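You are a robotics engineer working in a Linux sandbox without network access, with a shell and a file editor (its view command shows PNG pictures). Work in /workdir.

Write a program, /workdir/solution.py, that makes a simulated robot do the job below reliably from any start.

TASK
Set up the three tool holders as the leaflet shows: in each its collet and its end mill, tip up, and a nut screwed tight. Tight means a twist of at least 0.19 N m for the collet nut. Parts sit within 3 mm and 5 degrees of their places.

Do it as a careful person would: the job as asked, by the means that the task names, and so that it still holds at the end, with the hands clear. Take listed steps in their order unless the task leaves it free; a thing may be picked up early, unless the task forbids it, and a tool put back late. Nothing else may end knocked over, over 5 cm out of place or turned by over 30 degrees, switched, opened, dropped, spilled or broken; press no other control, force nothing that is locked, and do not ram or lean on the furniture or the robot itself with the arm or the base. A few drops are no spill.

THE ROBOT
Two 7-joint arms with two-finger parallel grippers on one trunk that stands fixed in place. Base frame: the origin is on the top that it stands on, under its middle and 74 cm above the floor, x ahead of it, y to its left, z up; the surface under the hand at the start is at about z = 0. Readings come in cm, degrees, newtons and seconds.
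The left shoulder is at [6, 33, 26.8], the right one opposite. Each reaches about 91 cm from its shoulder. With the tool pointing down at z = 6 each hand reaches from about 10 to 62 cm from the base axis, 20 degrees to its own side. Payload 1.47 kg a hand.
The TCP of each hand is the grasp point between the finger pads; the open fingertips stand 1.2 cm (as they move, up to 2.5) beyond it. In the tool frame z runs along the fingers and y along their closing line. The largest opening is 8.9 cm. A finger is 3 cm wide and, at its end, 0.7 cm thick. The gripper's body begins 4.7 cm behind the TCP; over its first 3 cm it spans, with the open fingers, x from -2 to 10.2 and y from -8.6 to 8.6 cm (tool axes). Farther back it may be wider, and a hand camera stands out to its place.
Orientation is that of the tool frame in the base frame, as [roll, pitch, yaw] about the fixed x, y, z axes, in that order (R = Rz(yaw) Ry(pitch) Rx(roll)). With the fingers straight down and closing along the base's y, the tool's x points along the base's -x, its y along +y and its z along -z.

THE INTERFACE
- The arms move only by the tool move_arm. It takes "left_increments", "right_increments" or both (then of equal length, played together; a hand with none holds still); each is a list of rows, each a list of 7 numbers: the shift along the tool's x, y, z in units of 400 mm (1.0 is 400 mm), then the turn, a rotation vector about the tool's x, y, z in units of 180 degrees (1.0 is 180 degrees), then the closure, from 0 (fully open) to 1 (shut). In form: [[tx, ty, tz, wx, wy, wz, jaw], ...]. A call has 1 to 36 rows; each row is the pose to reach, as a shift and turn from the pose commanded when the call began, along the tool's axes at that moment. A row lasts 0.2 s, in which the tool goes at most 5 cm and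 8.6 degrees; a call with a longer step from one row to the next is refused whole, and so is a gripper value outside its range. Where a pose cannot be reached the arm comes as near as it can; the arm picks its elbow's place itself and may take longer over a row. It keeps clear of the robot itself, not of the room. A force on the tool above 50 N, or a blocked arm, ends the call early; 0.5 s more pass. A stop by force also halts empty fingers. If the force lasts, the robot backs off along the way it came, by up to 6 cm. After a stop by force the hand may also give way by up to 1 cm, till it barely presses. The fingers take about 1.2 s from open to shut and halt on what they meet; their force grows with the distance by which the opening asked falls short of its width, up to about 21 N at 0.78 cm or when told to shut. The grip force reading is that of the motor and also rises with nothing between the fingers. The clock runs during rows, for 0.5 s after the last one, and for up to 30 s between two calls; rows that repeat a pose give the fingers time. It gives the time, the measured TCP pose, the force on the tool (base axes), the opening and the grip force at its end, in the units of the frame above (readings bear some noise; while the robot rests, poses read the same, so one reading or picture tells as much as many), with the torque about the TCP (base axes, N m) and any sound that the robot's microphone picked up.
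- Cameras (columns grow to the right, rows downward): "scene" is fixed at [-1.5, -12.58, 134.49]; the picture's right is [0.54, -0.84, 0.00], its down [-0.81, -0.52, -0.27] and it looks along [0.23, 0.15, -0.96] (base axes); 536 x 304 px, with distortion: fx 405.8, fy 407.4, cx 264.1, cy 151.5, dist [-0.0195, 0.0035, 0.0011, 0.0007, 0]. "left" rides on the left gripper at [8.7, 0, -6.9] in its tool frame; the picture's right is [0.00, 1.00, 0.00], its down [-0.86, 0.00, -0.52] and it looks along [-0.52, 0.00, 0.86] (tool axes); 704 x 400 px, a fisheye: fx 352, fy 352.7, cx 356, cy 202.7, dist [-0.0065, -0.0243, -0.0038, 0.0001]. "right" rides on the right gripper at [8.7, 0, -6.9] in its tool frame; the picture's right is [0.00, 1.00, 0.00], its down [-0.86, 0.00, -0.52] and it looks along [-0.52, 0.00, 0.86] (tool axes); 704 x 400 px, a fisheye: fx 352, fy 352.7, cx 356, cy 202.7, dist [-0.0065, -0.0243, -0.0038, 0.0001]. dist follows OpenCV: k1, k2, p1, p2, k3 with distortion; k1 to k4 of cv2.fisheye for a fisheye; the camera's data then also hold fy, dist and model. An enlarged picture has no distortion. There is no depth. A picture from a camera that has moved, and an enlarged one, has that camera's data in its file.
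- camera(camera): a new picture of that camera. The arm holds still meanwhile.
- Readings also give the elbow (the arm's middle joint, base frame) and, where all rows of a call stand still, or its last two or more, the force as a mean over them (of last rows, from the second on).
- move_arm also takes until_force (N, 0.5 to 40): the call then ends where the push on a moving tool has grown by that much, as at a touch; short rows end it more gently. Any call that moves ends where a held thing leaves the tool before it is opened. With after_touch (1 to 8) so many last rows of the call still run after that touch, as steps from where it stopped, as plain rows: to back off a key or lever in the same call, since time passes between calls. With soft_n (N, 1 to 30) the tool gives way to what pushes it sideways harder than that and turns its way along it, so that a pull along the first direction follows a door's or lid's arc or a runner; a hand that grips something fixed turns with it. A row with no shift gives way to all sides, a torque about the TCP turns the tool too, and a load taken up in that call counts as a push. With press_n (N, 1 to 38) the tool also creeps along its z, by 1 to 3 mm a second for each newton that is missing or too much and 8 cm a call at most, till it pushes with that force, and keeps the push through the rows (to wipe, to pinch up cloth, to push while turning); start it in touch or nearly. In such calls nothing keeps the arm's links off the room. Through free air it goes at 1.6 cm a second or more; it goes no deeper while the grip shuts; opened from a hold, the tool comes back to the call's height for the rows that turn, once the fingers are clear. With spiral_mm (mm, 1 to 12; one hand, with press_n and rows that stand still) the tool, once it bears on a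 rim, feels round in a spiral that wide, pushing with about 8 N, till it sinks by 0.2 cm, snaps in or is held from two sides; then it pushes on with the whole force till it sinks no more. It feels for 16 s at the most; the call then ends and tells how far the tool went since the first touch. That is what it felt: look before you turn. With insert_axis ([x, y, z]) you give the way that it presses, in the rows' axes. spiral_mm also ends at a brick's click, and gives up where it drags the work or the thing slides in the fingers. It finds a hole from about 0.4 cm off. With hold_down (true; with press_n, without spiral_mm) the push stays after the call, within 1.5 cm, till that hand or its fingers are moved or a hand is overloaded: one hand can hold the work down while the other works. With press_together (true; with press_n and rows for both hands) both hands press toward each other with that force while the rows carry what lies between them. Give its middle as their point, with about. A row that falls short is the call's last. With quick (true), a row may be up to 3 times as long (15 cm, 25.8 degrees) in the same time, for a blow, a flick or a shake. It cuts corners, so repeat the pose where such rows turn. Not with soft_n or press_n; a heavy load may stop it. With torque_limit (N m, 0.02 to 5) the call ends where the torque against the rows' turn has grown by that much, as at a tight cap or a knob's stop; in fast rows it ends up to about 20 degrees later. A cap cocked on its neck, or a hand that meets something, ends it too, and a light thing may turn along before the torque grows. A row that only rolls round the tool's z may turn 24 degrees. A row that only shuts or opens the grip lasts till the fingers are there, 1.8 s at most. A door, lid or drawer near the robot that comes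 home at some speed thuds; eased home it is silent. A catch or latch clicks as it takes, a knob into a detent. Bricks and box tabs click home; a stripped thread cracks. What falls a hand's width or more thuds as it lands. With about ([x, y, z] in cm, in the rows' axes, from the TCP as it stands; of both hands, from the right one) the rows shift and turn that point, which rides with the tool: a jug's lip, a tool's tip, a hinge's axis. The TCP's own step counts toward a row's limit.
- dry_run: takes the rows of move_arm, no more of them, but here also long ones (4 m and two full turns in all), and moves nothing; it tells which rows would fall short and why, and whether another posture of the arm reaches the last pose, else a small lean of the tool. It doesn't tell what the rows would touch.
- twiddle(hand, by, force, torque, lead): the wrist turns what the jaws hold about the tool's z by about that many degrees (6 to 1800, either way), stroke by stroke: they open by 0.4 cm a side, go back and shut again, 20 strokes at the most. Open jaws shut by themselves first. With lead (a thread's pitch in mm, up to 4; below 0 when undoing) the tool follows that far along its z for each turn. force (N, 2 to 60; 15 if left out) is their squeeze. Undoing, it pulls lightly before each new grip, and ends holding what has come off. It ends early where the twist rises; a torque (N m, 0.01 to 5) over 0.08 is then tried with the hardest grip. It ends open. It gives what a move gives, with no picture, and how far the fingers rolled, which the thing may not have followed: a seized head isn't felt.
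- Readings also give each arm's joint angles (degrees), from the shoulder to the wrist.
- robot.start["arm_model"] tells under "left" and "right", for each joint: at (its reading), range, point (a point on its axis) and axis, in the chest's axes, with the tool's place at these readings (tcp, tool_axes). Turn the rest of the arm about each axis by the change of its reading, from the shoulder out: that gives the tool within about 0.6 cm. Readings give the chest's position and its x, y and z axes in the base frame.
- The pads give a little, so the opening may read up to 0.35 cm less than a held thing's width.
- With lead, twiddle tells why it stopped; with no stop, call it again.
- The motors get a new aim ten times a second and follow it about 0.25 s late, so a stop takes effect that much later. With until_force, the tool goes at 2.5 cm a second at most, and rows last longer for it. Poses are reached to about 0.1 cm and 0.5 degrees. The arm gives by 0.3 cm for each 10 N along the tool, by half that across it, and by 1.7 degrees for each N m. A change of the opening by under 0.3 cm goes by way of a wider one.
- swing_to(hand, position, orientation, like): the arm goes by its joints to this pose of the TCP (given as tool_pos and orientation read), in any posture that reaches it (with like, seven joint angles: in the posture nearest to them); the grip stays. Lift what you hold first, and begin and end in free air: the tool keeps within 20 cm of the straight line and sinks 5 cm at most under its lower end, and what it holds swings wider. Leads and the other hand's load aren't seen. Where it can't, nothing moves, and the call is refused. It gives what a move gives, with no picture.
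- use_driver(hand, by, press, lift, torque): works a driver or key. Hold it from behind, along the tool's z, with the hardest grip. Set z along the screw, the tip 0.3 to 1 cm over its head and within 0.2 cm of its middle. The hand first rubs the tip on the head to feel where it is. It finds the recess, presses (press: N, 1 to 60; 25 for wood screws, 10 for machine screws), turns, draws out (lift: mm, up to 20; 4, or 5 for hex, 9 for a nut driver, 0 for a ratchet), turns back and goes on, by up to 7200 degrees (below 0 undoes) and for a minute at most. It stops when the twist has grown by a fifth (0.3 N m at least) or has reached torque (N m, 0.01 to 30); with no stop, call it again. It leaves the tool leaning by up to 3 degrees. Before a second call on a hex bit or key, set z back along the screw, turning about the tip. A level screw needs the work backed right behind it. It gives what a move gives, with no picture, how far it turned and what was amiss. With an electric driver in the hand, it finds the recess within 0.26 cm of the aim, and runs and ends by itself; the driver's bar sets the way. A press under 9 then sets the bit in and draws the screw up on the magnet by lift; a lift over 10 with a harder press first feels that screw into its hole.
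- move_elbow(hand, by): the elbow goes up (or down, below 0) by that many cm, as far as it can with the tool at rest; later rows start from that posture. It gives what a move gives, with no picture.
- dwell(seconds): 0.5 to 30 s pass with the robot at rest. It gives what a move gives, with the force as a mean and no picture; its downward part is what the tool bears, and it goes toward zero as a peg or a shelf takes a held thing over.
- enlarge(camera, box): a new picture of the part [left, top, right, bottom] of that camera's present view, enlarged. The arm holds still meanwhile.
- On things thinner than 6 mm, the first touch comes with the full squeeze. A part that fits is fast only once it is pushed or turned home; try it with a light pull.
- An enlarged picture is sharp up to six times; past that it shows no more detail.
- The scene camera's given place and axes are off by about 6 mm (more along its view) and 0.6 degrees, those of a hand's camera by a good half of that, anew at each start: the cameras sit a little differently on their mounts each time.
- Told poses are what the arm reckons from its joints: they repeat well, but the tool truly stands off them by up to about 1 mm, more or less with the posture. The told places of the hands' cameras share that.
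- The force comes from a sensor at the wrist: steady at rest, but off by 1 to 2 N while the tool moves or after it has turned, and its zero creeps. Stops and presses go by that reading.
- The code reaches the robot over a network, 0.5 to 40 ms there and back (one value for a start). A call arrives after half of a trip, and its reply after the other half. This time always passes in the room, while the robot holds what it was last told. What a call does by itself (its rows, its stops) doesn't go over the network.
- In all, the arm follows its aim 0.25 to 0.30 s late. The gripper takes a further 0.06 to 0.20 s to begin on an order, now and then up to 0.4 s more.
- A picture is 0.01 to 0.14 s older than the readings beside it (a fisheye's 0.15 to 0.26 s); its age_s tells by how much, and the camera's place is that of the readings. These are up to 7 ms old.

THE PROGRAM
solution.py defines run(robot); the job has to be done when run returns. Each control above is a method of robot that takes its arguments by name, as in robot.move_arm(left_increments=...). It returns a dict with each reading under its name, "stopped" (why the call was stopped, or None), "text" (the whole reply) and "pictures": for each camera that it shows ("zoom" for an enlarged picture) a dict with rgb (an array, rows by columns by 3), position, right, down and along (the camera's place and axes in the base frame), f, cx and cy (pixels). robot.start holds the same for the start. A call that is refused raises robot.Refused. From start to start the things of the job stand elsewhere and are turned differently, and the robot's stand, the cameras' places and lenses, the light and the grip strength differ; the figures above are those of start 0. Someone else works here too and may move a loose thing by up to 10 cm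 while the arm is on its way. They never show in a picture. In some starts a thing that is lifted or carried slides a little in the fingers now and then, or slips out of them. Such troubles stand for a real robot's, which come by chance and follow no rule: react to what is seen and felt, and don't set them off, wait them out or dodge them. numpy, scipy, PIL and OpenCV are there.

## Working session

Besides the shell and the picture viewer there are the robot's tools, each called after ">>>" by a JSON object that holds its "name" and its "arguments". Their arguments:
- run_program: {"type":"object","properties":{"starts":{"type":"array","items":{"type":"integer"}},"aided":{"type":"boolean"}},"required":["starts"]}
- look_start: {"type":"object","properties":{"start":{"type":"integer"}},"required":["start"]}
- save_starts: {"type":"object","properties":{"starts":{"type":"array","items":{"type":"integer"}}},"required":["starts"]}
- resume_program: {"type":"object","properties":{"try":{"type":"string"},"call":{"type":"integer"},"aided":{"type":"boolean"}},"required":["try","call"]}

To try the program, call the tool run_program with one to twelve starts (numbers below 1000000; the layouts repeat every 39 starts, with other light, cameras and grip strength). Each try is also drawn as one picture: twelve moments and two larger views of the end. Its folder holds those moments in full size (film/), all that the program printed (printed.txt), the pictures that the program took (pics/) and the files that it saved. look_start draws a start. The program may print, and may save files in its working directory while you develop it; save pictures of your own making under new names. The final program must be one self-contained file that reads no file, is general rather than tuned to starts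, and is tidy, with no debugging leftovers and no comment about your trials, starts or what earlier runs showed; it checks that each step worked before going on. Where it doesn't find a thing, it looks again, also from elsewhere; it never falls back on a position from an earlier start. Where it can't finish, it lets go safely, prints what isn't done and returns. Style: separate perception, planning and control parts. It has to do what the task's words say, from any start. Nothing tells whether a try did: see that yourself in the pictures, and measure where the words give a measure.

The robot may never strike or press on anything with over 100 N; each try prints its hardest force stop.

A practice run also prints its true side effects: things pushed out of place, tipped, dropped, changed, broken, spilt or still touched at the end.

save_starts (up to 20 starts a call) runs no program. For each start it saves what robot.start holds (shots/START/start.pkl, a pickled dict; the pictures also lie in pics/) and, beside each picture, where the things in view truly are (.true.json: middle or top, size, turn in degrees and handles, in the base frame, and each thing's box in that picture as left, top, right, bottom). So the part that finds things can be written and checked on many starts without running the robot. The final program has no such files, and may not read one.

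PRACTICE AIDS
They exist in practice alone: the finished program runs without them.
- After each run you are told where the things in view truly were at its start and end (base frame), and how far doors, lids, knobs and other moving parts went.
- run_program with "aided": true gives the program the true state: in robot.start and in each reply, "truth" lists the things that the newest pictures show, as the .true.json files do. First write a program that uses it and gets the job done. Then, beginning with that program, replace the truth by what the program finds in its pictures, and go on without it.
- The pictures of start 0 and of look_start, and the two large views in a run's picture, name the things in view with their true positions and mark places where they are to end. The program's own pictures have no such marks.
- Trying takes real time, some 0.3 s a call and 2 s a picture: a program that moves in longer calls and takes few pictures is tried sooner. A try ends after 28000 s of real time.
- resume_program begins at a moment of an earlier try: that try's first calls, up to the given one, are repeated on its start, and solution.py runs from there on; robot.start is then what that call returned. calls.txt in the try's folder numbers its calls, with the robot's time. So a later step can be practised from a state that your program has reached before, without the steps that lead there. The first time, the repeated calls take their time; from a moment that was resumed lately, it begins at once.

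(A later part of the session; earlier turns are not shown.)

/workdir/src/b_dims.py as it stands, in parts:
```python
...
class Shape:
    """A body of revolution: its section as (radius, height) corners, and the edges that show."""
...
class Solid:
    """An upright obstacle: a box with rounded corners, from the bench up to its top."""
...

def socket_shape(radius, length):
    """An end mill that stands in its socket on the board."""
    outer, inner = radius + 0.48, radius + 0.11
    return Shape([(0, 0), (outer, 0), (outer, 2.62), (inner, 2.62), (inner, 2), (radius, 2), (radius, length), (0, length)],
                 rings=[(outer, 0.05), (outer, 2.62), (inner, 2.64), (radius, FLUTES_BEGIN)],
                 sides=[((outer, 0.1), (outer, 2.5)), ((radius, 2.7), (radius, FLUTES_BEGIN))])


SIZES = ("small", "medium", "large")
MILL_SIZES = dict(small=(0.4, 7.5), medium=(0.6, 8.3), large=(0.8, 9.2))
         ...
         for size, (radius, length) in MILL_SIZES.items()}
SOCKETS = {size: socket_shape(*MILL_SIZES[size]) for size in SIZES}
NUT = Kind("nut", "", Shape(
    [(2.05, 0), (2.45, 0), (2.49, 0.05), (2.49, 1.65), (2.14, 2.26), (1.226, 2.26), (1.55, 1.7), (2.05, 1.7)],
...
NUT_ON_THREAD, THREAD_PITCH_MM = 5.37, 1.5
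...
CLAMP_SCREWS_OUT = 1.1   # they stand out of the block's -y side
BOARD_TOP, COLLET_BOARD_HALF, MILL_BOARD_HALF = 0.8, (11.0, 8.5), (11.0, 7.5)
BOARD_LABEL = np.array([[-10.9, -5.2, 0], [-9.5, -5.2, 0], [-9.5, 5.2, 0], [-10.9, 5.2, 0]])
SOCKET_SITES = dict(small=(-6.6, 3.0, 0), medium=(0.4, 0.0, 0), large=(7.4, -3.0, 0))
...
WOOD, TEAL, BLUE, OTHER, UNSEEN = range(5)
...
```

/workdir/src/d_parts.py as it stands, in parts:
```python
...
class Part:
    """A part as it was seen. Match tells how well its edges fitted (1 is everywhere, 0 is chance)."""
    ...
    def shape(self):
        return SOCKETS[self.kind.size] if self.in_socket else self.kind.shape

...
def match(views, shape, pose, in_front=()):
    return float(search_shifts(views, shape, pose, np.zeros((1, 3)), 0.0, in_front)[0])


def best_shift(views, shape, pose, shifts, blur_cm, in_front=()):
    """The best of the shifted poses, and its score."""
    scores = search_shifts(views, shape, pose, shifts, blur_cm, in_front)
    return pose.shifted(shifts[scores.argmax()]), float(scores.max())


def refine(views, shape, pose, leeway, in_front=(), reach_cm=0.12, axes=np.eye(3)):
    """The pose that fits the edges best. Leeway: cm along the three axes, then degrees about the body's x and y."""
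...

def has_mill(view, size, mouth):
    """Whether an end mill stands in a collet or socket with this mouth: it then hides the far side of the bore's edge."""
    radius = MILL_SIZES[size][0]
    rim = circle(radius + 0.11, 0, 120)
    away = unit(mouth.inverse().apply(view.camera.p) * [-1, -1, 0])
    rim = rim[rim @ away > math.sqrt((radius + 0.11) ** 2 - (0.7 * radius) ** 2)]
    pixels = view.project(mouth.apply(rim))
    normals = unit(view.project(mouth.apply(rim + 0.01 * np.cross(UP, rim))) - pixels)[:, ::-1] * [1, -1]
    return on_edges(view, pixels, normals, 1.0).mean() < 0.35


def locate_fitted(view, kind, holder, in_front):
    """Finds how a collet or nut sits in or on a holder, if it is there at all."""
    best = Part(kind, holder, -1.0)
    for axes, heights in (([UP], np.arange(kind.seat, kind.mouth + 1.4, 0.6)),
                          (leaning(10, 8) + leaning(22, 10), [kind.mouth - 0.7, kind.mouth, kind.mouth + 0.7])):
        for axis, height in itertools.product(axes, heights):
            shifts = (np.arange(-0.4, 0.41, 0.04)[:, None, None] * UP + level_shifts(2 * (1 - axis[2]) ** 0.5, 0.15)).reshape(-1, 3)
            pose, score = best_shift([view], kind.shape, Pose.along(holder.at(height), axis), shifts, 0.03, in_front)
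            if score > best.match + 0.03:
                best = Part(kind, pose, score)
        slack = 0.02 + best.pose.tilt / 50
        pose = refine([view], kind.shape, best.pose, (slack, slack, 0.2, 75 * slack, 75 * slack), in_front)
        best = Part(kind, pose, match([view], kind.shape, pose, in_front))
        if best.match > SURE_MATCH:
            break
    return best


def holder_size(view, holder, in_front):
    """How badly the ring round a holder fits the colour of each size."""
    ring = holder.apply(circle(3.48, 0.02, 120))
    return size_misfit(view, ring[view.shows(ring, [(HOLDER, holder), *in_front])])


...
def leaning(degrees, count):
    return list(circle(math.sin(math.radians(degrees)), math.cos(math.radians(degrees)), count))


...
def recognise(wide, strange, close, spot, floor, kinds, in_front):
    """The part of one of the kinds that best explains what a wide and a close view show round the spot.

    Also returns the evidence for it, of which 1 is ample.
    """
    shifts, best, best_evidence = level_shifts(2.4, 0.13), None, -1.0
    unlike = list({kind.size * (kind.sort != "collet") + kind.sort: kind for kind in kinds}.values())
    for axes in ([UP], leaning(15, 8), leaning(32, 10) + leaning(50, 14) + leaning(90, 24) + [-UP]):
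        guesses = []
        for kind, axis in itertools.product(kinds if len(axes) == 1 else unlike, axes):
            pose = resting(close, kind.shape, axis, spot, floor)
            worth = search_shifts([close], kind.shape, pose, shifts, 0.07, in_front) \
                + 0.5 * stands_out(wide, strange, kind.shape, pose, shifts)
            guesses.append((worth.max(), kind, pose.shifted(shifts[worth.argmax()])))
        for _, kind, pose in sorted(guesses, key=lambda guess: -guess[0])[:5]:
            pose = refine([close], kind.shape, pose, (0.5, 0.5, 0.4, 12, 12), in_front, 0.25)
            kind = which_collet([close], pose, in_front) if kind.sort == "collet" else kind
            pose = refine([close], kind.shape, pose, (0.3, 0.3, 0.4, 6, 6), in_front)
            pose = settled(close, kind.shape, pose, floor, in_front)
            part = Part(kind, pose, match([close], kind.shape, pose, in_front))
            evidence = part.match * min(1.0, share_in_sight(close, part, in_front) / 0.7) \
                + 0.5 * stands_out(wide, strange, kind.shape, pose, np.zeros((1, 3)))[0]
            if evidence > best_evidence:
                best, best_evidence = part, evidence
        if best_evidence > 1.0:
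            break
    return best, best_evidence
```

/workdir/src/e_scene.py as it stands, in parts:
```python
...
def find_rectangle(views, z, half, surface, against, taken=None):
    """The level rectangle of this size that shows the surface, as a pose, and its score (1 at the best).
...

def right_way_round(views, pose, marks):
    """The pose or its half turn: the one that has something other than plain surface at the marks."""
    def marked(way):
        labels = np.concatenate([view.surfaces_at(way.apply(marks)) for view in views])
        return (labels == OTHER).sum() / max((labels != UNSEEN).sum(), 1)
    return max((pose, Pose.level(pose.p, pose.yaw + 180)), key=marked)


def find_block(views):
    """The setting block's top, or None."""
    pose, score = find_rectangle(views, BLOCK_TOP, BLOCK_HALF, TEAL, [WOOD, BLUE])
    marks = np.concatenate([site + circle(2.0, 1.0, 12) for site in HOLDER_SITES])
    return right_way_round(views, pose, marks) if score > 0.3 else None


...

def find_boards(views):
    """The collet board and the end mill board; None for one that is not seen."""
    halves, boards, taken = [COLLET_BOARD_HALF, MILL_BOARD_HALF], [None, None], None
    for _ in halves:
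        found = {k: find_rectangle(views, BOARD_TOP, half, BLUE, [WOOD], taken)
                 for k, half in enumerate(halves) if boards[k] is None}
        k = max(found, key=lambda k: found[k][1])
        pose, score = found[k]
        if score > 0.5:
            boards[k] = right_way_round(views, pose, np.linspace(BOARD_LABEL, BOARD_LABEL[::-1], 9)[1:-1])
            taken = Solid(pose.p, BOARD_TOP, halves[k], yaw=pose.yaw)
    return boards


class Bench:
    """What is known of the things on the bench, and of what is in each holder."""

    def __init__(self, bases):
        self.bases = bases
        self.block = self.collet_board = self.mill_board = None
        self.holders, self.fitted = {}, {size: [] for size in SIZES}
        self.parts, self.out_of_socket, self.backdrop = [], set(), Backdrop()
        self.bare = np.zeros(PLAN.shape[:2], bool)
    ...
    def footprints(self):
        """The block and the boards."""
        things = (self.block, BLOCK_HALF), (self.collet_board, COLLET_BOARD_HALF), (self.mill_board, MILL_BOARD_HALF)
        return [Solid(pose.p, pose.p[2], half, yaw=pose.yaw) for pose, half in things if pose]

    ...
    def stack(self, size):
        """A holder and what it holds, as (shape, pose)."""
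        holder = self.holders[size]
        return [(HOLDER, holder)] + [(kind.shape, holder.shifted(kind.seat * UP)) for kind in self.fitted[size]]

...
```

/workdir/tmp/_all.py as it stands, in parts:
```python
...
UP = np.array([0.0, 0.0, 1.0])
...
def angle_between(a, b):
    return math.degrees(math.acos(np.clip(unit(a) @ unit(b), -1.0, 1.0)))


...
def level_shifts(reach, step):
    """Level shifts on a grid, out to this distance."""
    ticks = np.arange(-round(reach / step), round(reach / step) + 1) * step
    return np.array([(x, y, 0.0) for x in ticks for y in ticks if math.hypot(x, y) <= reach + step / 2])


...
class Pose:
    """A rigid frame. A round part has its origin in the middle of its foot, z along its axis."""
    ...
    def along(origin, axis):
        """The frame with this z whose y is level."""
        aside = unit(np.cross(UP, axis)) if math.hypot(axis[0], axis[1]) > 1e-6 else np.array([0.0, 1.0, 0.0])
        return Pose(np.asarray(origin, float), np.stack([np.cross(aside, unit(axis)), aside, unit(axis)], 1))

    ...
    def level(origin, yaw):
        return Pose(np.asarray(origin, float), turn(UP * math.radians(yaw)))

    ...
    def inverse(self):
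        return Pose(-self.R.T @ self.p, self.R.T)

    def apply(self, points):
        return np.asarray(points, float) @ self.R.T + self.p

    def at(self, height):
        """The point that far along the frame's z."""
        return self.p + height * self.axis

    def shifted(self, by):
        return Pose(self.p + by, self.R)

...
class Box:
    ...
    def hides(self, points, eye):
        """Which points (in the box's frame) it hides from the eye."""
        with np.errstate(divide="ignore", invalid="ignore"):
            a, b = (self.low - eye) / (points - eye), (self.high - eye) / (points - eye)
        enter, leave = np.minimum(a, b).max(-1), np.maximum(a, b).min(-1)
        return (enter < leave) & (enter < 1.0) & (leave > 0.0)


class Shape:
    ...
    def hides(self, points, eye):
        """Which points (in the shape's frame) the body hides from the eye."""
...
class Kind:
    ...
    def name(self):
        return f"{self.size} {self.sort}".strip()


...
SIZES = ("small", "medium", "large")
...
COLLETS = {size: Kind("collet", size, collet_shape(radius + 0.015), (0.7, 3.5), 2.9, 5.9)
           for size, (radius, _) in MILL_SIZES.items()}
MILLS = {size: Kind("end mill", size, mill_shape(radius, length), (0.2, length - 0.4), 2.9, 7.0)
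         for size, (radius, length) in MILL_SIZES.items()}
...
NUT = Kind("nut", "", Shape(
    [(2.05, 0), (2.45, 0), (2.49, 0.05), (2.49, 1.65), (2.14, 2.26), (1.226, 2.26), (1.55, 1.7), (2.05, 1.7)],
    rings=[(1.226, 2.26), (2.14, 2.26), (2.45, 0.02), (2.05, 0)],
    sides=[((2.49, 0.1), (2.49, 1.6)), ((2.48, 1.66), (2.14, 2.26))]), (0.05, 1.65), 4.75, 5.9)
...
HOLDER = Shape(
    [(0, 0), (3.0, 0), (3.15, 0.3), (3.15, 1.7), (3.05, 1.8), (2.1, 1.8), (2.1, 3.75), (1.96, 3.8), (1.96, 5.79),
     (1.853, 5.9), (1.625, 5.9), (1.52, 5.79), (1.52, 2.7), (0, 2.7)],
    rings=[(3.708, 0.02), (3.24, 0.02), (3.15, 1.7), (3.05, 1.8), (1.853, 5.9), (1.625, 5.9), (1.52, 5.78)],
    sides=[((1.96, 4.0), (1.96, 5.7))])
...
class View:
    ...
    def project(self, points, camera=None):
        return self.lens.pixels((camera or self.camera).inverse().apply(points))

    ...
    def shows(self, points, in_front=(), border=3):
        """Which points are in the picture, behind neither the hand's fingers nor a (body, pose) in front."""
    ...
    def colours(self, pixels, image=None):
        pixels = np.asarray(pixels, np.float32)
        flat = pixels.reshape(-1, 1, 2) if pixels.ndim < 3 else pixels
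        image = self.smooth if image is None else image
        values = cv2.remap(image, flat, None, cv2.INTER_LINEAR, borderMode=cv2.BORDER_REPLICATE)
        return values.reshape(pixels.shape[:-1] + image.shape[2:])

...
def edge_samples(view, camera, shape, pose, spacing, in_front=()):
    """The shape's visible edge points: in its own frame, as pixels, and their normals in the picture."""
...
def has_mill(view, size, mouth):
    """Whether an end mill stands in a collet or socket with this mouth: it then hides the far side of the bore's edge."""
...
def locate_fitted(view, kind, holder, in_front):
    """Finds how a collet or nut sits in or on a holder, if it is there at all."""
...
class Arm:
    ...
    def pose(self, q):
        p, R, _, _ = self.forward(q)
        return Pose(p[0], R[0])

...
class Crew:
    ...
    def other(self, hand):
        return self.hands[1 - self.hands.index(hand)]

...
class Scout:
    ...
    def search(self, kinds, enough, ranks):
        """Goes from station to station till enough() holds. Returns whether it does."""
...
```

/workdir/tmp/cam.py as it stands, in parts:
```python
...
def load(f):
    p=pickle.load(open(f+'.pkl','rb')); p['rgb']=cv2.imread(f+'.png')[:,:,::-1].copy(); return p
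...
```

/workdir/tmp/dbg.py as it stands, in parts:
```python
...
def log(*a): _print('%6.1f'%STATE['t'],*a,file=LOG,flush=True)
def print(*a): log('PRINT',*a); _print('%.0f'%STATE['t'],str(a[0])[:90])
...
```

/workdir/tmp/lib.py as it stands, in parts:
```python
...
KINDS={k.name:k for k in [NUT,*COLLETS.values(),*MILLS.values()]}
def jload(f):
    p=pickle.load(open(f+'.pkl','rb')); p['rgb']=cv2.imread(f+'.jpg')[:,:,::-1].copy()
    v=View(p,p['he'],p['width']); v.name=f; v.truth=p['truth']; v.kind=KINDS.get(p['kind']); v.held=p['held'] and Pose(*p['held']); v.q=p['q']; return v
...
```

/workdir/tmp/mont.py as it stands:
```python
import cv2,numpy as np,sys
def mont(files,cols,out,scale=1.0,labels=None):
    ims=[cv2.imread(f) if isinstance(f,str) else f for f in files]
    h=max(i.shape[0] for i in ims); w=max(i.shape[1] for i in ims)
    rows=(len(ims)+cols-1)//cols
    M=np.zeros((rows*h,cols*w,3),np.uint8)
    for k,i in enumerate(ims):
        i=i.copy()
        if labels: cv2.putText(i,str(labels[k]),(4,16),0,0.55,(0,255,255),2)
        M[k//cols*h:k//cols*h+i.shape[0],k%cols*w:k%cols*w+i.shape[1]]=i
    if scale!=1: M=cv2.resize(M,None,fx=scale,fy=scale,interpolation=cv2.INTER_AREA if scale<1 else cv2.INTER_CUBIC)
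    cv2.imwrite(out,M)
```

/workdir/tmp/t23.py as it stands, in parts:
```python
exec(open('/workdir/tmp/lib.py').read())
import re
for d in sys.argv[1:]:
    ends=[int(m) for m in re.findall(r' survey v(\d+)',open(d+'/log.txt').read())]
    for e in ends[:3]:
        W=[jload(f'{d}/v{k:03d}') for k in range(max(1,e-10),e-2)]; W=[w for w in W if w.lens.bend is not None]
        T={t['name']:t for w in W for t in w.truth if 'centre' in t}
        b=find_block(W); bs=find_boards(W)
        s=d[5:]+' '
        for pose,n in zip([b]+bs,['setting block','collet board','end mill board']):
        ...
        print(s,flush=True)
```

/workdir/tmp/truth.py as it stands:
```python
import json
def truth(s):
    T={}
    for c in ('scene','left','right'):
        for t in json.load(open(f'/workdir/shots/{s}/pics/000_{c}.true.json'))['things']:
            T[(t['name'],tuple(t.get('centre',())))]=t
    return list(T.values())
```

```bash
cd /workdir && cat > tmp/t24.py <<'EOF'
exec(open('/workdir/tmp/lib.py').read())
import re,time
_oe=on_edges; S={}
def on_edges(*a):
    r=_oe(*a); S['oe']=r.mean(); return r
out=[]
for d in sys.argv[2:]:
    L=open(d+'/log.txt').read().split('\n'); kind=size=None; ncal=0
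    for i,l in enumerate(L):
        m=re.search(r' fit (.*) (\w+)$',l)
        if m: kind,size=KINDS[m[1]],m[2]
        m=re.search(r'holder v(\d+) \[(.*?)\].* m(\S+)',l)
        if not m or float(m[3])<.42: continue
        h=Pose(np.array(m[2].split(),float)); nxt=L[i+1]; tests=[]
        if kind is None:
            ncal+=1
            if ncal%3==0: tests=[('empty',COLLETS[SIZES[ncal//3%3]],[])]
        elif 'locate_fitted' in nxt and kind.sort=='collet': tests=[('true',kind,[])]
        elif 'locate_fitted' in nxt: tests=[('true',NUT,[(MILLS[size].shape,h.shifted(2.9*UP))])]
        elif 'has_mill' in nxt and kind.sort=='end mill': tests=[('empty',NUT,[(MILLS[size].shape,h.shifted(2.9*UP))])]
        for lab,k,fr in tests:
            v=jload(f'{d}/v{int(m[1]):03d}'); t=time.process_time()
            fr=fr+[(HOLDER,h)]+([(COLLETS[size].shape,h.shifted(2.9*UP))] if k is NUT else [])
            p=locate_fitted(v,k,h,fr); t=time.process_time()-t
            oe=None
            if lab=='true' and k is not NUT: has_mill(v,size,h.shifted(7*UP)); oe=S['oe']
            out.append((v.name[9:],lab,k.sort,p.match,p.pose.p-h.p,p.pose.tilt,t,oe,angle_between(v.camera.p-h.at(6),UP)))
pickle.dump(out,open(sys.argv[1],'wb'))
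EOF
(python tmp/t24.py tmp/a.pkl runs/017_start{7,12,13,19,34,38} & python tmp/t24.py tmp/b.pkl runs/017_start{1,2,9,18,20,22}; wait); cat > tmp/t25.py <<'EOF'
import pickle,numpy as np
np.set_printoptions(suppress=True,precision=2,linewidth=200)
O=pickle.load(open('/workdir/tmp/a.pkl','rb'))+pickle.load(open('/workdir/tmp/b.pkl','rb'))
for sort in('collet','nut'):
  for lab in('true','empty'):
    X=sorted([o for o in O if o[1:3]==(lab,sort)],key=lambda o:o[3]*(1 if lab=='true' else -1))
    print(sort,lab,len(X),'median %.2f'%np.median([o[3] for o in X]),'t %.1f'%np.mean([o[6] for o in X]))
    for o in X[:4]+[o for o in X[4:] if lab=='true' and (o[5]>2.5 or sort=='collet' and abs(o[4][2]-2.9)>.15)]: print('   ',o[0],'m%.2f'%o[3],o[4],'t%.0f view%.0f'%(o[5],o[8]))
print(np.sort([o[7] for o in O if o[7] is not None]))
EOF
python tmp/t25.py
```

```text
collet true 25 median 0.77 t 0.1
    start22/v065 m0.66 [-0.01 -0.    2.91] t0 view29
    start38/v076 m0.68 [-0.01 -0.01  2.91] t1 view29
    start7/v083 m0.72 [-0.01 -0.    2.91] t0 view57
    start22/v049 m0.73 [ 0.   -0.    2.92] t0 view40
collet empty 36 median 0.44 t 0.5
    start13/v011 m0.62 [ 0.03 -0.34  6.97] t19 view16
    start38/v011 m0.61 [-0.06 -0.13  6.89] t20 view17
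    start7/v011 m0.59 [ 0.16 -0.3   6.74] t19 view16
    start12/v011 m0.58 [ 0.33 -0.1   6.02] t23 view22
nut true 51 median 0.87 t 0.1
    start38/v140 m0.81 [-0.   -0.    4.78] t0 view28
    start22/v115 m0.81 [-0.01 -0.    5.36] t0 view47
    start9/v102 m0.81 [0.   0.01 4.75] t1 view28
    start9/v114 m0.82 [-0.   -0.    4.77] t0 view28
nut empty 21 median 0.28 t 0.4
    start20/v128 m0.40 [-0.01  0.54  4.73] t22 view26
    start38/v100 m0.35 [0.13 0.58 4.86] t20 view27
    start22/v089 m0.33 [0.1  0.55 4.93] t22 view26
    start22/v073 m0.32 [0.   0.   4.81] t0 view26
[0.17 0.22 0.31 0.38 0.39 0.56 0.59 0.61 0.63 0.64 0.66 0.67 0.72 0.72 0.74 0.76 0.78 0.79 0.79 0.81 0.82 0.83 0.88 0.9  0.93]
```

```bash
cd /workdir && python - <<'EOF'
import re
p='src/d_parts.py'; s=open(p).read()
a=s.index('def has_mill'); b=s.index('def locate_fitted')
s=s[:a]+'''def shines_through(view, shape, pose, behind, in_front):
    """How plainly the edges of the bodies behind show where this body would cover them: 1 as elsewhere, 0 not at all."""
    eye, covered, elsewhere = pose.inverse().apply(view.camera.p), [], []
    for body, at in behind:
        others = [other for other in [*behind, *in_front] if other[0] is not body]
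        local, pixels, normals = edge_samples(view, view.camera, body, at, 0.04, others)
        if len(local):
            strength, hidden = on_edges(view, pixels, normals, 1.0), shape.hides((pose.inverse() * at).apply(local), eye)
            covered.extend(strength[hidden])
            elsewhere.extend(strength[~hidden])
    return np.mean(covered) / max(np.mean(elsewhere), 0.2) if covered and elsewhere else 1.0


'''+s[a:]
open(p,'w').write(s)
EOF
cat > tmp/t24.py <<'EOF'
exec(open('/workdir/tmp/lib.py').read())
import re,time
out=[]
for d in sys.argv[2:]:
    L=open(d+'/log.txt').read().split('\n'); kind=size=None; ncal=0
    for i,l in enumerate(L):
        m=re.search(r' fit (.*) (\w+)$',l)
        if m: kind,size=KINDS[m[1]],m[2]
        m=re.search(r'holder v(\d+) \[(.*?)\].* m(\S+)',l)
        if not m or float(m[3])<.42: continue
        h=Pose(np.array(m[2].split(),float)); nxt=L[i+1]; tests=[]
        if kind is None:
            ncal+=1
            if ncal%3==0: tests=[('empty',COLLETS[SIZES[ncal//3%3]])]
        elif 'locate_fitted' in nxt and kind.sort=='collet': tests=[('true',kind),('empty',MILLS[size])]
        elif 'locate_fitted' in nxt: tests=[('true',NUT)]
        elif 'has_mill' in nxt and kind.sort=='end mill': tests=[('empty',NUT),('true',kind)]
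        for lab,k in tests:
            v=jload(f'{d}/v{int(m[1]):03d}'); t=time.process_time()
            st=[(HOLDER,h)]+[(x[size].shape,h.shifted(2.9*UP)) for x in (COLLETS,MILLS)[:{'collet':0,'end mill':1,'nut':2}[k.sort]]]
            p=locate_fitted(v,k,h,st) if k.sort!='end mill' else Part(k,h.shifted(2.9*UP),match([v],k.shape,h.shifted(2.9*UP),st))
            out.append((v.name[9:],lab,k.sort,p.match,p.pose.p-h.p,p.pose.tilt,shines_through(v,k.shape,p.pose,st,[]),size,angle_between(v.camera.p-h.at(6),UP)))
pickle.dump(out,open(sys.argv[1],'wb'))
EOF
(python tmp/t24.py tmp/a.pkl runs/017_start{7,12,13,19,34,38} & python tmp/t24.py tmp/b.pkl runs/017_start{1,2,9,18,20,22}; wait); cat > tmp/t25.py <<'EOF'
import pickle,numpy as np
np.set_printoptions(suppress=True,precision=2,linewidth=200)
O=pickle.load(open('/workdir/tmp/a.pkl','rb'))+pickle.load(open('/workdir/tmp/b.pkl','rb'))
for sort in('collet','end mill','nut'):
  for lab in('true','empty'):
    X=sorted([o for o in O if o[1:3]==(lab,sort)],key=lambda o:o[6]*(-1 if lab=='true' else 1))
    print(sort,lab,len(X),'median m%.2f sh%.2f'%(np.median([o[3] for o in X]),np.median([o[6] for o in X])))
    for o in X[:4]: print('   ',o[0],o[7],'m%.2f sh%.2f'%(o[3],o[6]),o[4],'t%.0f view%.0f'%(o[5],o[8]))
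EOF
python tmp/t25.py
```

```text
collet true 25 median m0.77 sh0.12
    start1/v061 large m0.74 sh0.33 [-0.    0.    2.89] t0 view29
    start20/v104 large m0.76 sh0.32 [-0.    0.    2.91] t0 view30
    start22/v065 large m0.66 sh0.31 [-0.01 -0.    2.91] t0 view29
    start12/v104 large m0.74 sh0.29 [-0.01 -0.    2.9 ] t0 view28
collet empty 36 median m0.44 sh1.00
    start19/v014 None m0.43 sh0.49 [ 0.   -0.02  2.39] t1 view27
    start12/v017 None m0.36 sh0.55 [-0.02 -0.05  2.33] t1 view29
    start13/v014 None m0.41 sh0.77 [-0.35 -0.05  4.81] t23 view30
    start38/v014 None m0.38 sh0.78 [-0.47 -0.4   4.75] t22 view28
end mill true 21 median m0.44 sh-0.07
    start22/v089 large m0.44 sh0.13 [0.  0.  2.9] t0 view26
    start20/v128 large m0.52 sh0.11 [0.  0.  2.9] t0 view26
    start12/v130 large m0.45 sh0.07 [0.  0.  2.9] t0 view27
    start1/v091 large m0.43 sh0.05 [0.  0.  2.9] t0 view24
end mill empty 25 median m0.27 sh0.94
    start7/v062 small m0.27 sh0.70 [0.  0.  2.9] t0 view30
    start13/v041 small m0.33 sh0.72 [0.  0.  2.9] t0 view37
    start13/v071 medium m0.17 sh0.75 [0.  0.  2.9] t0 view29
    start12/v076 small m0.11 sh0.78 [0.  0.  2.9] t0 view28
nut true 51 median m0.87 sh0.03
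    start9/v101 small m0.87 sh0.07 [0.   0.01 5.35] t1 view26
    start9/v113 medium m0.86 sh0.07 [0.   0.   5.38] t1 view26
    start38/v121 small m0.86 sh0.07 [-0.01 -0.01  5.35] t1 view26
    start12/v153 medium m0.88 sh0.06 [0.   0.01 5.39] t1 view25
nut empty 21 median m0.28 sh0.96
    start13/v111 large m0.27 sh0.86 [0.   0.01 4.79] t0 view28
    start38/v084 small m0.27 sh0.90 [0.02 0.01 4.73] t2 view39
    start13/v095 small m0.32 sh0.90 [0.02 0.01 4.68] t1 view34
    start9/v090 large m0.25 sh0.90 [-0.01 -0.    4.85] t0 view26
```

```bash
cd /workdir && grep -h "left the\|slipped\|leaves" runs/017*/log.txt | cut -c1-230 | head -8; grep -h "TRUTH" runs/017*/log.txt | cut -c1-150 | head -50; cat tmp/t12.py tmp/simbench.py
```

```text
 251.4     move_arm right [37.01, -19.21, 20.85] F [0.2, -0.2, 0.0] w 0.0 stopped in row 7 (right hand): the held thing left the tool; the commanded pose is now the measured one []
 251.4 PRINT medium end mill: it has slipped out of the fingers
 195.6     swing_to left [50.3, 13.48, 19.1] F [0.2, 0.1, 0.0] w 0.0 stopped (left hand): the held thing left the tool; the commanded pose is now the measured one []
 195.6 PRINT medium collet: the left hand does not get there: stopped (left hand): the held thing left the tool; the commanded pose is now the measured one
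 265.1     move_arm left [45.53, 30.85, 17.64] F [0.8, -0.6, 3.5] w 0.0 stopped in row 7 (left hand): the held thing left the tool; the commanded pose is now the measured one []
 265.1 PRINT medium collet: it has slipped out of the fingers
 315.2     move_arm left [37.7, 20.62, 8.66] F [0.6, -0.2, 0.5] w 0.0 stopped in row 2 (left hand): the held thing left the tool; the commanded pose is now the measured one []
 315.2 PRINT large collet: it has slipped out of the fingers
 282.6 TRUTH medium collet now [51.6 28.2  2.1] t 0 before [array([49.2, 23.6,  1.5])]
 173.2 TRUTH medium collet now [50.  13.   1.5] t 90 before [array([48.8, 17. ,  1.5])]
 194.5 TRUTH medium collet now [49.2  9.8  2.8] t 53 before [array([48.8, 17. ,  1.5]), array([50. , 13. ,  1.5])]
 195.6 TRUTH medium collet now [48.5  7.9  1.5] t 90 before [array([48.8, 17. ,  1.5]), array([50. , 13. ,  1.5]), array([49.2,  9.8,  2.8])]
 242.6 TRUTH medium collet now [45.4 30.9  2.1] t 0 before [array([50. , 13. ,  1.5]), array([49.2,  9.8,  2.8]), array([48.5,  7.9,  1.5])]
 165.6 TRUTH medium collet now [14.1 19.6  2.1] t 0 before [array([19.2, 22.2,  2.1])]
 167.9 TRUTH medium collet now [10.7 17.8  2.1] t 0 before [array([19.2, 22.2,  2.1]), array([14.1, 19.6,  2.1])]
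 354.2 TRUTH large collet now [36.5 47.5  2.1] t 0 before [array([34.6, 42.5,  1.5])]
1049.0 TRUTH collet nut now [18.9 35.1  1.1] t 0 before [array([28.5, 12.6, 13.9]), array([28.5, 12.6, 13.4]), array([38.7,  5.4, 13.9])]
 786.2 TRUTH collet nut now [15.6 20.4  1.1] t 180 before [array([27.6, 11.7, 13.4]), array([38.4,  5.3, 13.9]), array([38.4,  5.3, 13.4])]
 150.1 TRUTH small collet now [28.9 31.1  2.1] t 0 before [array([13.9, 12.2,  1.5])]
 213.9 TRUTH medium collet now [ 45.9 -18.7   2.1] t 0 before [array([31.3,  5.3,  2.3])]
 434.1 TRUTH collet nut now [43.1 -2.2  1.1] t 0 before [array([12.1,  4. ,  1.1]), array([16.4, 26.5,  1.1]), array([ 42.8, -10. ,   1.1])]
 130.6 TRUTH small collet now [42.6 34.8  1.5] t 90 before [array([44.9, 33.1,  2.1])]
 186.3 TRUTH small collet now [45.4 36.9  2.1] t 0 before [array([44.9, 33.1,  2.1]), array([42.6, 34.8,  1.5])]
 277.4 TRUTH medium collet now [18.8  7.2  1.5] t 90 before [array([17.8,  5.6,  2.1])]
 279.0 TRUTH medium collet now [18.1  7.4  1.5] t 90 before [array([17.8,  5.6,  2.1]), array([18.8,  7.2,  1.5])]
 214.0 TRUTH large collet now [38.   5.6  2.1] t 0 before [array([34.3, 18.6,  1.5])]
exec(open('/workdir/tmp/lib.py').read()); exec(open('/workdir/tmp/simbench.py').read())
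import time
st=start(0); A={k:Arm(st,k) for k in('left','right')}
W={k:Pathfinder(a,Room([],Backdrop(),[]),hand_points(8.88)).posture([stations(a)[0][-1]]) for k,a in A.items()}
O={'left':A['right'].bulk(W['right']),'right':A['left'].bulk(W['left'])}
def S(m):
    g=m.grip; k=m.part.kind
    return f"{'L' if m.arm is A['left'] else 'R'} {k.name[:8]} ({m.part.middle[0]:.0f},{m.part.middle[1]:.0f}) t{m.part.pose.tilt:.0f} {'->%.0f '%m.place.tilt if m.place else ''}gt{math.degrees(math.asin(-g.held.axis[0])):.0f} fr{free_length(k,g.held):.1f} o{g.opening-2*k.shape.radius:.1f} c{g.cost:.1f}+{m.pick.cost:.1f}+{m.put.cost:.1f}"
def bench(s):
    B=true_bench(s)
    B.bare=(B.backdrop.distance(PLAN)>0)&(PLAN[...,0]>0)&(np.abs(PLAN[...,1])<55)
    for so in B.solids(): B.bare&=so.outside(PLAN)>0
    return B
def mv(B,parts,size): return best_move([MovePlanner(B,A[h],O[h],p,size,[]) for p in parts for h in sorted(A,key=lambda h:np.linalg.norm(A[h].shoulder-p.middle))])
if __name__=='__main__' and len(sys.argv)>1:
  for s in map(int,sys.argv[1:]):
    B=bench(s); t0=time.time(); out=[]
    for k,size in [(K[z],z) for K in (COLLETS,MILLS) for z in SIZES]+[(NUT,z) for z in SIZES]:
        for step in range(3):
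            if not B.loose(k): break
            m=mv(B,B.loose(k),size)
            if m is None: out.append(f'{k.name} NONE'); break
            B.forget(m.part)
            if m.cost>4.2 or m.place or step: out.append(S(m))
            if not m.place: break
            B.parts.append(Part(k,m.place,1))
        B.fitted[size].append(k)
    if out: print(s,'%.0fs'%(time.time()-t0),' | '.join(out),flush=True)
def true_bench(s):
    T=truth(s); N={t['name']:t for t in T}
    B=Bench([np.array([6,33.,0]),np.array([6,-33.,0])]); b=N['setting block']
    B.block=Pose.level([*b['centre'][:2],7.4],b['yaw'])*Pose(np.array([0,.55,0]))
    B.holders={k:Pose(B.block.apply(p)) for k,p in zip(('large','small','medium'),HOLDER_SITES)}
    for n,a in(('collet board','collet_board'),('end mill board','mill_board')):
        if n in N: setattr(B,a,Pose.level([*N[n]['centre'][:2],.8],N[n]['yaw']+90))
    if 'leaflet' in N:
        l=N['leaflet']; a=heading(l['yaw']+90); c=np.array(l['centre'])-a*9.65; y=np.arange(-62,62.)
        f=c[0]-(y-c[1])*a[1]/a[0]; f=np.where(abs(y-c[1])<23,f,c[0]-1); B.backdrop=Backdrop(y,f)
    else: B.backdrop=Backdrop((-80,80),(52,52))
    for t in T:
        n=t['name']; k=NUT if n=='collet nut' else COLLETS.get(n[:-7]) if n.endswith('collet') else MILLS.get(n[:-9]) if n.endswith('end mill') else None
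        if k:
            c=np.array(t['centre']); tl=math.radians(t['tilt']); d=heading(t['yaw']-90)
            if 3<t['tilt']<60 and B.collet_board: 
                loc=B.collet_board.inverse().apply(c); e=np.abs(loc[:2])-COLLET_BOARD_HALF; i=e.argmax(); d=B.collet_board.R[:,i]*np.sign(loc[i])
            ax=d*math.sin(tl)+UP*math.cos(tl); p=Pose.along(c-ax*k.shape.height/2,ax)
            lo=p.p[2]+k.shape.span(ax)[0]
            if lo<.15: p=p.shifted(-lo*UP)
            B.parts.append(Part(k,p,1,k.sort=='end mill'))
    return B
```

```bash
cd /workdir && cp -r src tmp/src_v1 && python - <<'EOF'
def edit(p, pairs):
    s=open(p).read()
    for a,b in pairs:
        if isinstance(a,tuple):
            i=s.index(a[0]); j=s.index(a[1],i) if a[1] else len(s); s=s[:i]+b+s[j:]
        else:
            assert s.count(a)==1,(p,a,s.count(a)); s=s.replace(a,b)
    open(p,'w').write(s)

edit('src/b_dims.py',[
(('def socket_shape','SIZES = ('),'''def socket_shape(radius):
    """The socket for an end mill on its board."""
    outer, inner = radius + 0.48, radius + 0.11
    return Shape([(inner, 0), (outer, 0), (outer, 2.62), (inner, 2.62)],
                 rings=[(outer, 0.05), (outer, 2.62), (inner, 2.64)], sides=[((outer, 0.1), (outer, 2.5))])


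def joined(a, b):
    return Shape([*a.section, a.section[0], *b.section, b.section[0]], a.rings + b.rings, a.sides + b.sides)


'''),
('SOCKETS = {size: socket_shape(*MILL_SIZES[size]) for size in SIZES}\n',
 'SOCKETS = {size: socket_shape(radius) for size, (radius, _) in MILL_SIZES.items()}\nFULL_SOCKETS = {size: joined(SOCKETS[size], MILLS[size].shape) for size in SIZES}\n'),
('BOARD_TOP, COLLET_BOARD_HALF, MILL_BOARD_HALF = 0.8, (11.0, 8.5), (11.0, 7.5)','BOARD_TOP, BOARD_HALF = 0.8, (11.0, 8.0)'),
])

edit('src/d_parts.py',[
('return SOCKETS[self.kind.size] if self.in_socket','return FULL_SOCKETS[self.kind.size] if self.in_socket'),
(('def has_mill','def holder_size'),'''def has_mill(view, size, foot, behind):
    """Whether the end mill of this size stands at this foot pose, in front of the bodies behind."""
    return shines_through(view, MILLS[size].shape, foot, behind, []) < 0.45


def locate_fitted(view, kind, stack, in_front):
    """The part of this kind as it sits in or on a holder's stack; None if it is not there."""
    holder, half = stack[0][1], kind.shape.height / 2
    if kind.sort == "end mill":
        foot = holder.shifted(kind.seat * UP)
        return Part(kind, foot, 1.0) if has_mill(view, kind.size, foot, stack) else None
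    best, best_evidence, in_front = None, 0.33, [*stack, *in_front]
    for axes, lowest, aside in (([UP], kind.seat, 0.0), (leaning(10, 8) + leaning(22, 10), kind.mouth - 0.7, 0.5),
                                (leaning(40, 12) + leaning(65, 16) + leaning(90, 18) + [-UP], kind.mouth - 1.2, 0.9)):
        shifts = (np.arange(-0.35, 0.36, 0.07 if aside else 0.035)[:, None, None] * UP + level_shifts(aside, 0.15)).reshape(-1, 3)
        guesses = [best_shift([view], kind.shape, Pose.along(holder.at(height + half) - half * axis, axis), shifts, 0.04, in_front)
                   for axis in axes for height in np.arange(lowest, kind.mouth + 1.5, 0.7)]
        for pose, _ in sorted(guesses, key=lambda guess: -guess[1])[:6]:
            slack = 0.02 + aside / 3
            pose = refine([view], kind.shape, pose, (slack, slack, 0.2, 75 * slack, 75 * slack), in_front)
            part = Part(kind, pose, match([view], kind.shape, pose, in_front))
            evidence = part.match - 0.5 * shines_through(view, kind.shape, pose, stack, [])
            if evidence > best_evidence:
                best, best_evidence = part, evidence
        if best_evidence > 0.48:
            break
    return best


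def is_seated(part, holder):
    rest = NUT_ON_THREAD if part.kind is NUT else part.kind.seat
    return part.pose.p[2] - holder.p[2] < rest + 0.22 and part.pose.tilt < 4


'''),
('''    for axes in ([UP], leaning(15, 8), leaning(32, 10) + leaning(50, 14) + leaning(90, 24) + [-UP]):''',
 '''    for axes in ([UP, -UP], leaning(15, 8), leaning(32, 10) + leaning(50, 14) + leaning(90, 24) + leaning(163, 8)):'''),
('kinds if len(axes) == 1 else unlike','kinds if len(axes) == 2 else unlike'),
])

edit('src/e_scene.py',[
(('def right_way_round','def find_block'),'''def right_way_round(views, pose, marks):
    """The pose or its half turn: the one that has more white at the marks."""
    def whiteness(points):
        return np.mean([0.0] + [value for view in views
                                for value in view.colours(view.project(points)).min(1)[view.shows(points)]])
    return max((pose, Pose.level(pose.p, pose.yaw + 180)), key=lambda way: whiteness(way.apply(marks)))


'''),
(('def find_boards','class Bench'),'''def find_boards(views):
    """The collet board and the end mill board, which is the one with sockets; None for one that is not seen."""
    def sockets_on(board):
        view = min(views, key=lambda view: np.linalg.norm(view.camera.p - board.p))
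        return np.mean([best_shift([view], SOCKETS[size], Pose(board.apply(site)), level_shifts(1.2, 0.15), 0.1)[1]
                        for size, site in SOCKET_SITES.items()])

    boards, taken = [], None
    for _ in range(2):
        pose, score = find_rectangle(views, BOARD_TOP, BOARD_HALF, BLUE, [WOOD], taken)
        if score > 0.45:
            boards.append(right_way_round(views, pose, np.linspace(BOARD_LABEL, BOARD_LABEL[::-1], 9).mean(1, keepdims=True)
                                          .reshape(-1, 3)[:1] + np.linspace([0, -4, 0], [0, 4, 0], 30)))
            taken = Solid(pose.p, BOARD_TOP, BOARD_HALF, yaw=pose.yaw)
    boards.sort(key=sockets_on)
    return ([None] * (len(boards) == 1 and sockets_on(boards[0]) > 0.35) + boards + [None, None])[:2]


'''),
('(self.collet_board, COLLET_BOARD_HALF), (self.mill_board, MILL_BOARD_HALF)','(self.collet_board, BOARD_HALF), (self.mill_board, BOARD_HALF)'),
])
s=open('src/e_scene.py').read()
s=s.replace('''            boards.append(right_way_round(views, pose, np.linspace(BOARD_LABEL, BOARD_LABEL[::-1], 9).mean(1, keepdims=True)
                                          .reshape(-1, 3)[:1] + np.linspace([0, -4, 0], [0, 4, 0], 30)))
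''','''            boards.append(right_way_round(views, pose, BOARD_LABEL.mean(0) + level_shifts(4, 0.4) * [0.15, 1, 0]))
''')
open('src/e_scene.py','w').write(s)
EOF
cat >> tmp/t23.py <<'EOF'
        print('     sockets',[round(np.mean([best_shift([min(W,key=lambda v:np.linalg.norm(v.camera.p-b.p))], SOCKETS[size], Pose(b.apply(site)), level_shifts(1.2, 0.15), 0.1)[1] for size, site in SOCKET_SITES.items()]),2) for b in bs if b],flush=True)
EOF
(python tmp/t23.py runs/017_start{7,12,13,19,34,38} > tmp/a.txt & python tmp/t23.py runs/017_start{1,2,9,18,20,22} > tmp/b.txt; wait); cat tmp/a.txt tmp/b.txt | paste - -
```

```text
017_start7 | sett [0.2 0.1] y-89 | coll [-0.4 -0.1] y0 | end  [0.1 0.1] y-1 	     sockets [np.float64(0.16), np.float64(0.34)]
017_start7 | sett [0.3 0.2] y-91 | coll [ 0.2 -0.1] y-1 | end  [-0.1  0.4] y1 	     sockets [np.float64(0.18), np.float64(0.32)]
017_start12 | sett [ 0.2 -0. ] y-18 | coll [ 0.  -0.9] y1 | end  [-0.1  0.1] y-1 	     sockets [np.float64(0.17), np.float64(0.44)]
017_start12 | sett [0.  0.2] y-17 | coll [ 0.  -0.2] y1 | end  [-0.1 -0.1] y-1 	     sockets [np.float64(0.17), np.float64(0.45)]
017_start13 | sett [0.3 0.1] y-93 | coll [0.2 0.1] y-1 | end  [ 0.  -0.1] y-1 	     sockets [np.float64(0.07), np.float64(0.51)]
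017_start19 | sett [ 0.1 -0.6] y-165 | coll [ 0.3 -0.9] y1 | end  [-0.  -0.1] y-11 	     sockets [np.float64(0.18), np.float64(0.32)]
017_start34 | sett [-0.3  0.3] y108 | coll [0.1 0.1] y0 | end  [0.1 0.4] y1 	     sockets [np.float64(0.16), np.float64(0.43)]
017_start38 | sett [0.1 0.2] y-91 | coll [ 0.1 -0.3] y-1 | end  [-0.4  0.3] y-4 	     sockets [np.float64(0.08), np.float64(0.43)]
017_start1 | sett [-0.3  0.2] y0 | coll [-0.3 -0.4] y-1 | end  [-0.1  0.2] y1 	     sockets [np.float64(0.09), np.float64(0.44)]
017_start2 | sett [-0.1  0. ] y79 | coll [ 0.2 -0.1] y1 | end  [0.3 0.2] y4 	     sockets [np.float64(0.19), np.float64(0.46)]
017_start9 | sett [ 0.1 -0.2] y89 | coll [ 0.1 -0.6] y1 | end  [0.2 0.5] y3 	     sockets [np.float64(0.14), np.float64(0.49)]
017_start18 | sett [-0.1  0.4] y93 | coll [ 0.2 -0. ] y-1 | end  [0.1 1. ] y-1 	     sockets [np.float64(0.19), np.float64(0.43)]
017_start20 | sett [0.5 0.4] y-83 | coll [ 0.3 -0.1] y1 | end  [0.5 0.6] y1 	     sockets [np.float64(0.23), np.float64(0.51)]
017_start20 | sett [ 0.4 -0.1] y-83 | coll [ 0.1 -0.1] y0 | end  [0.1 0.1] y0 	     sockets [np.float64(0.24), np.float64(0.48)]
017_start22 | sett [ 0.3 -0. ] y-79 | coll [ 0.3 -0.5] y1 | end  [0.  0.7] y-1 	     sockets [np.float64(0.07), np.float64(0.47)]
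```

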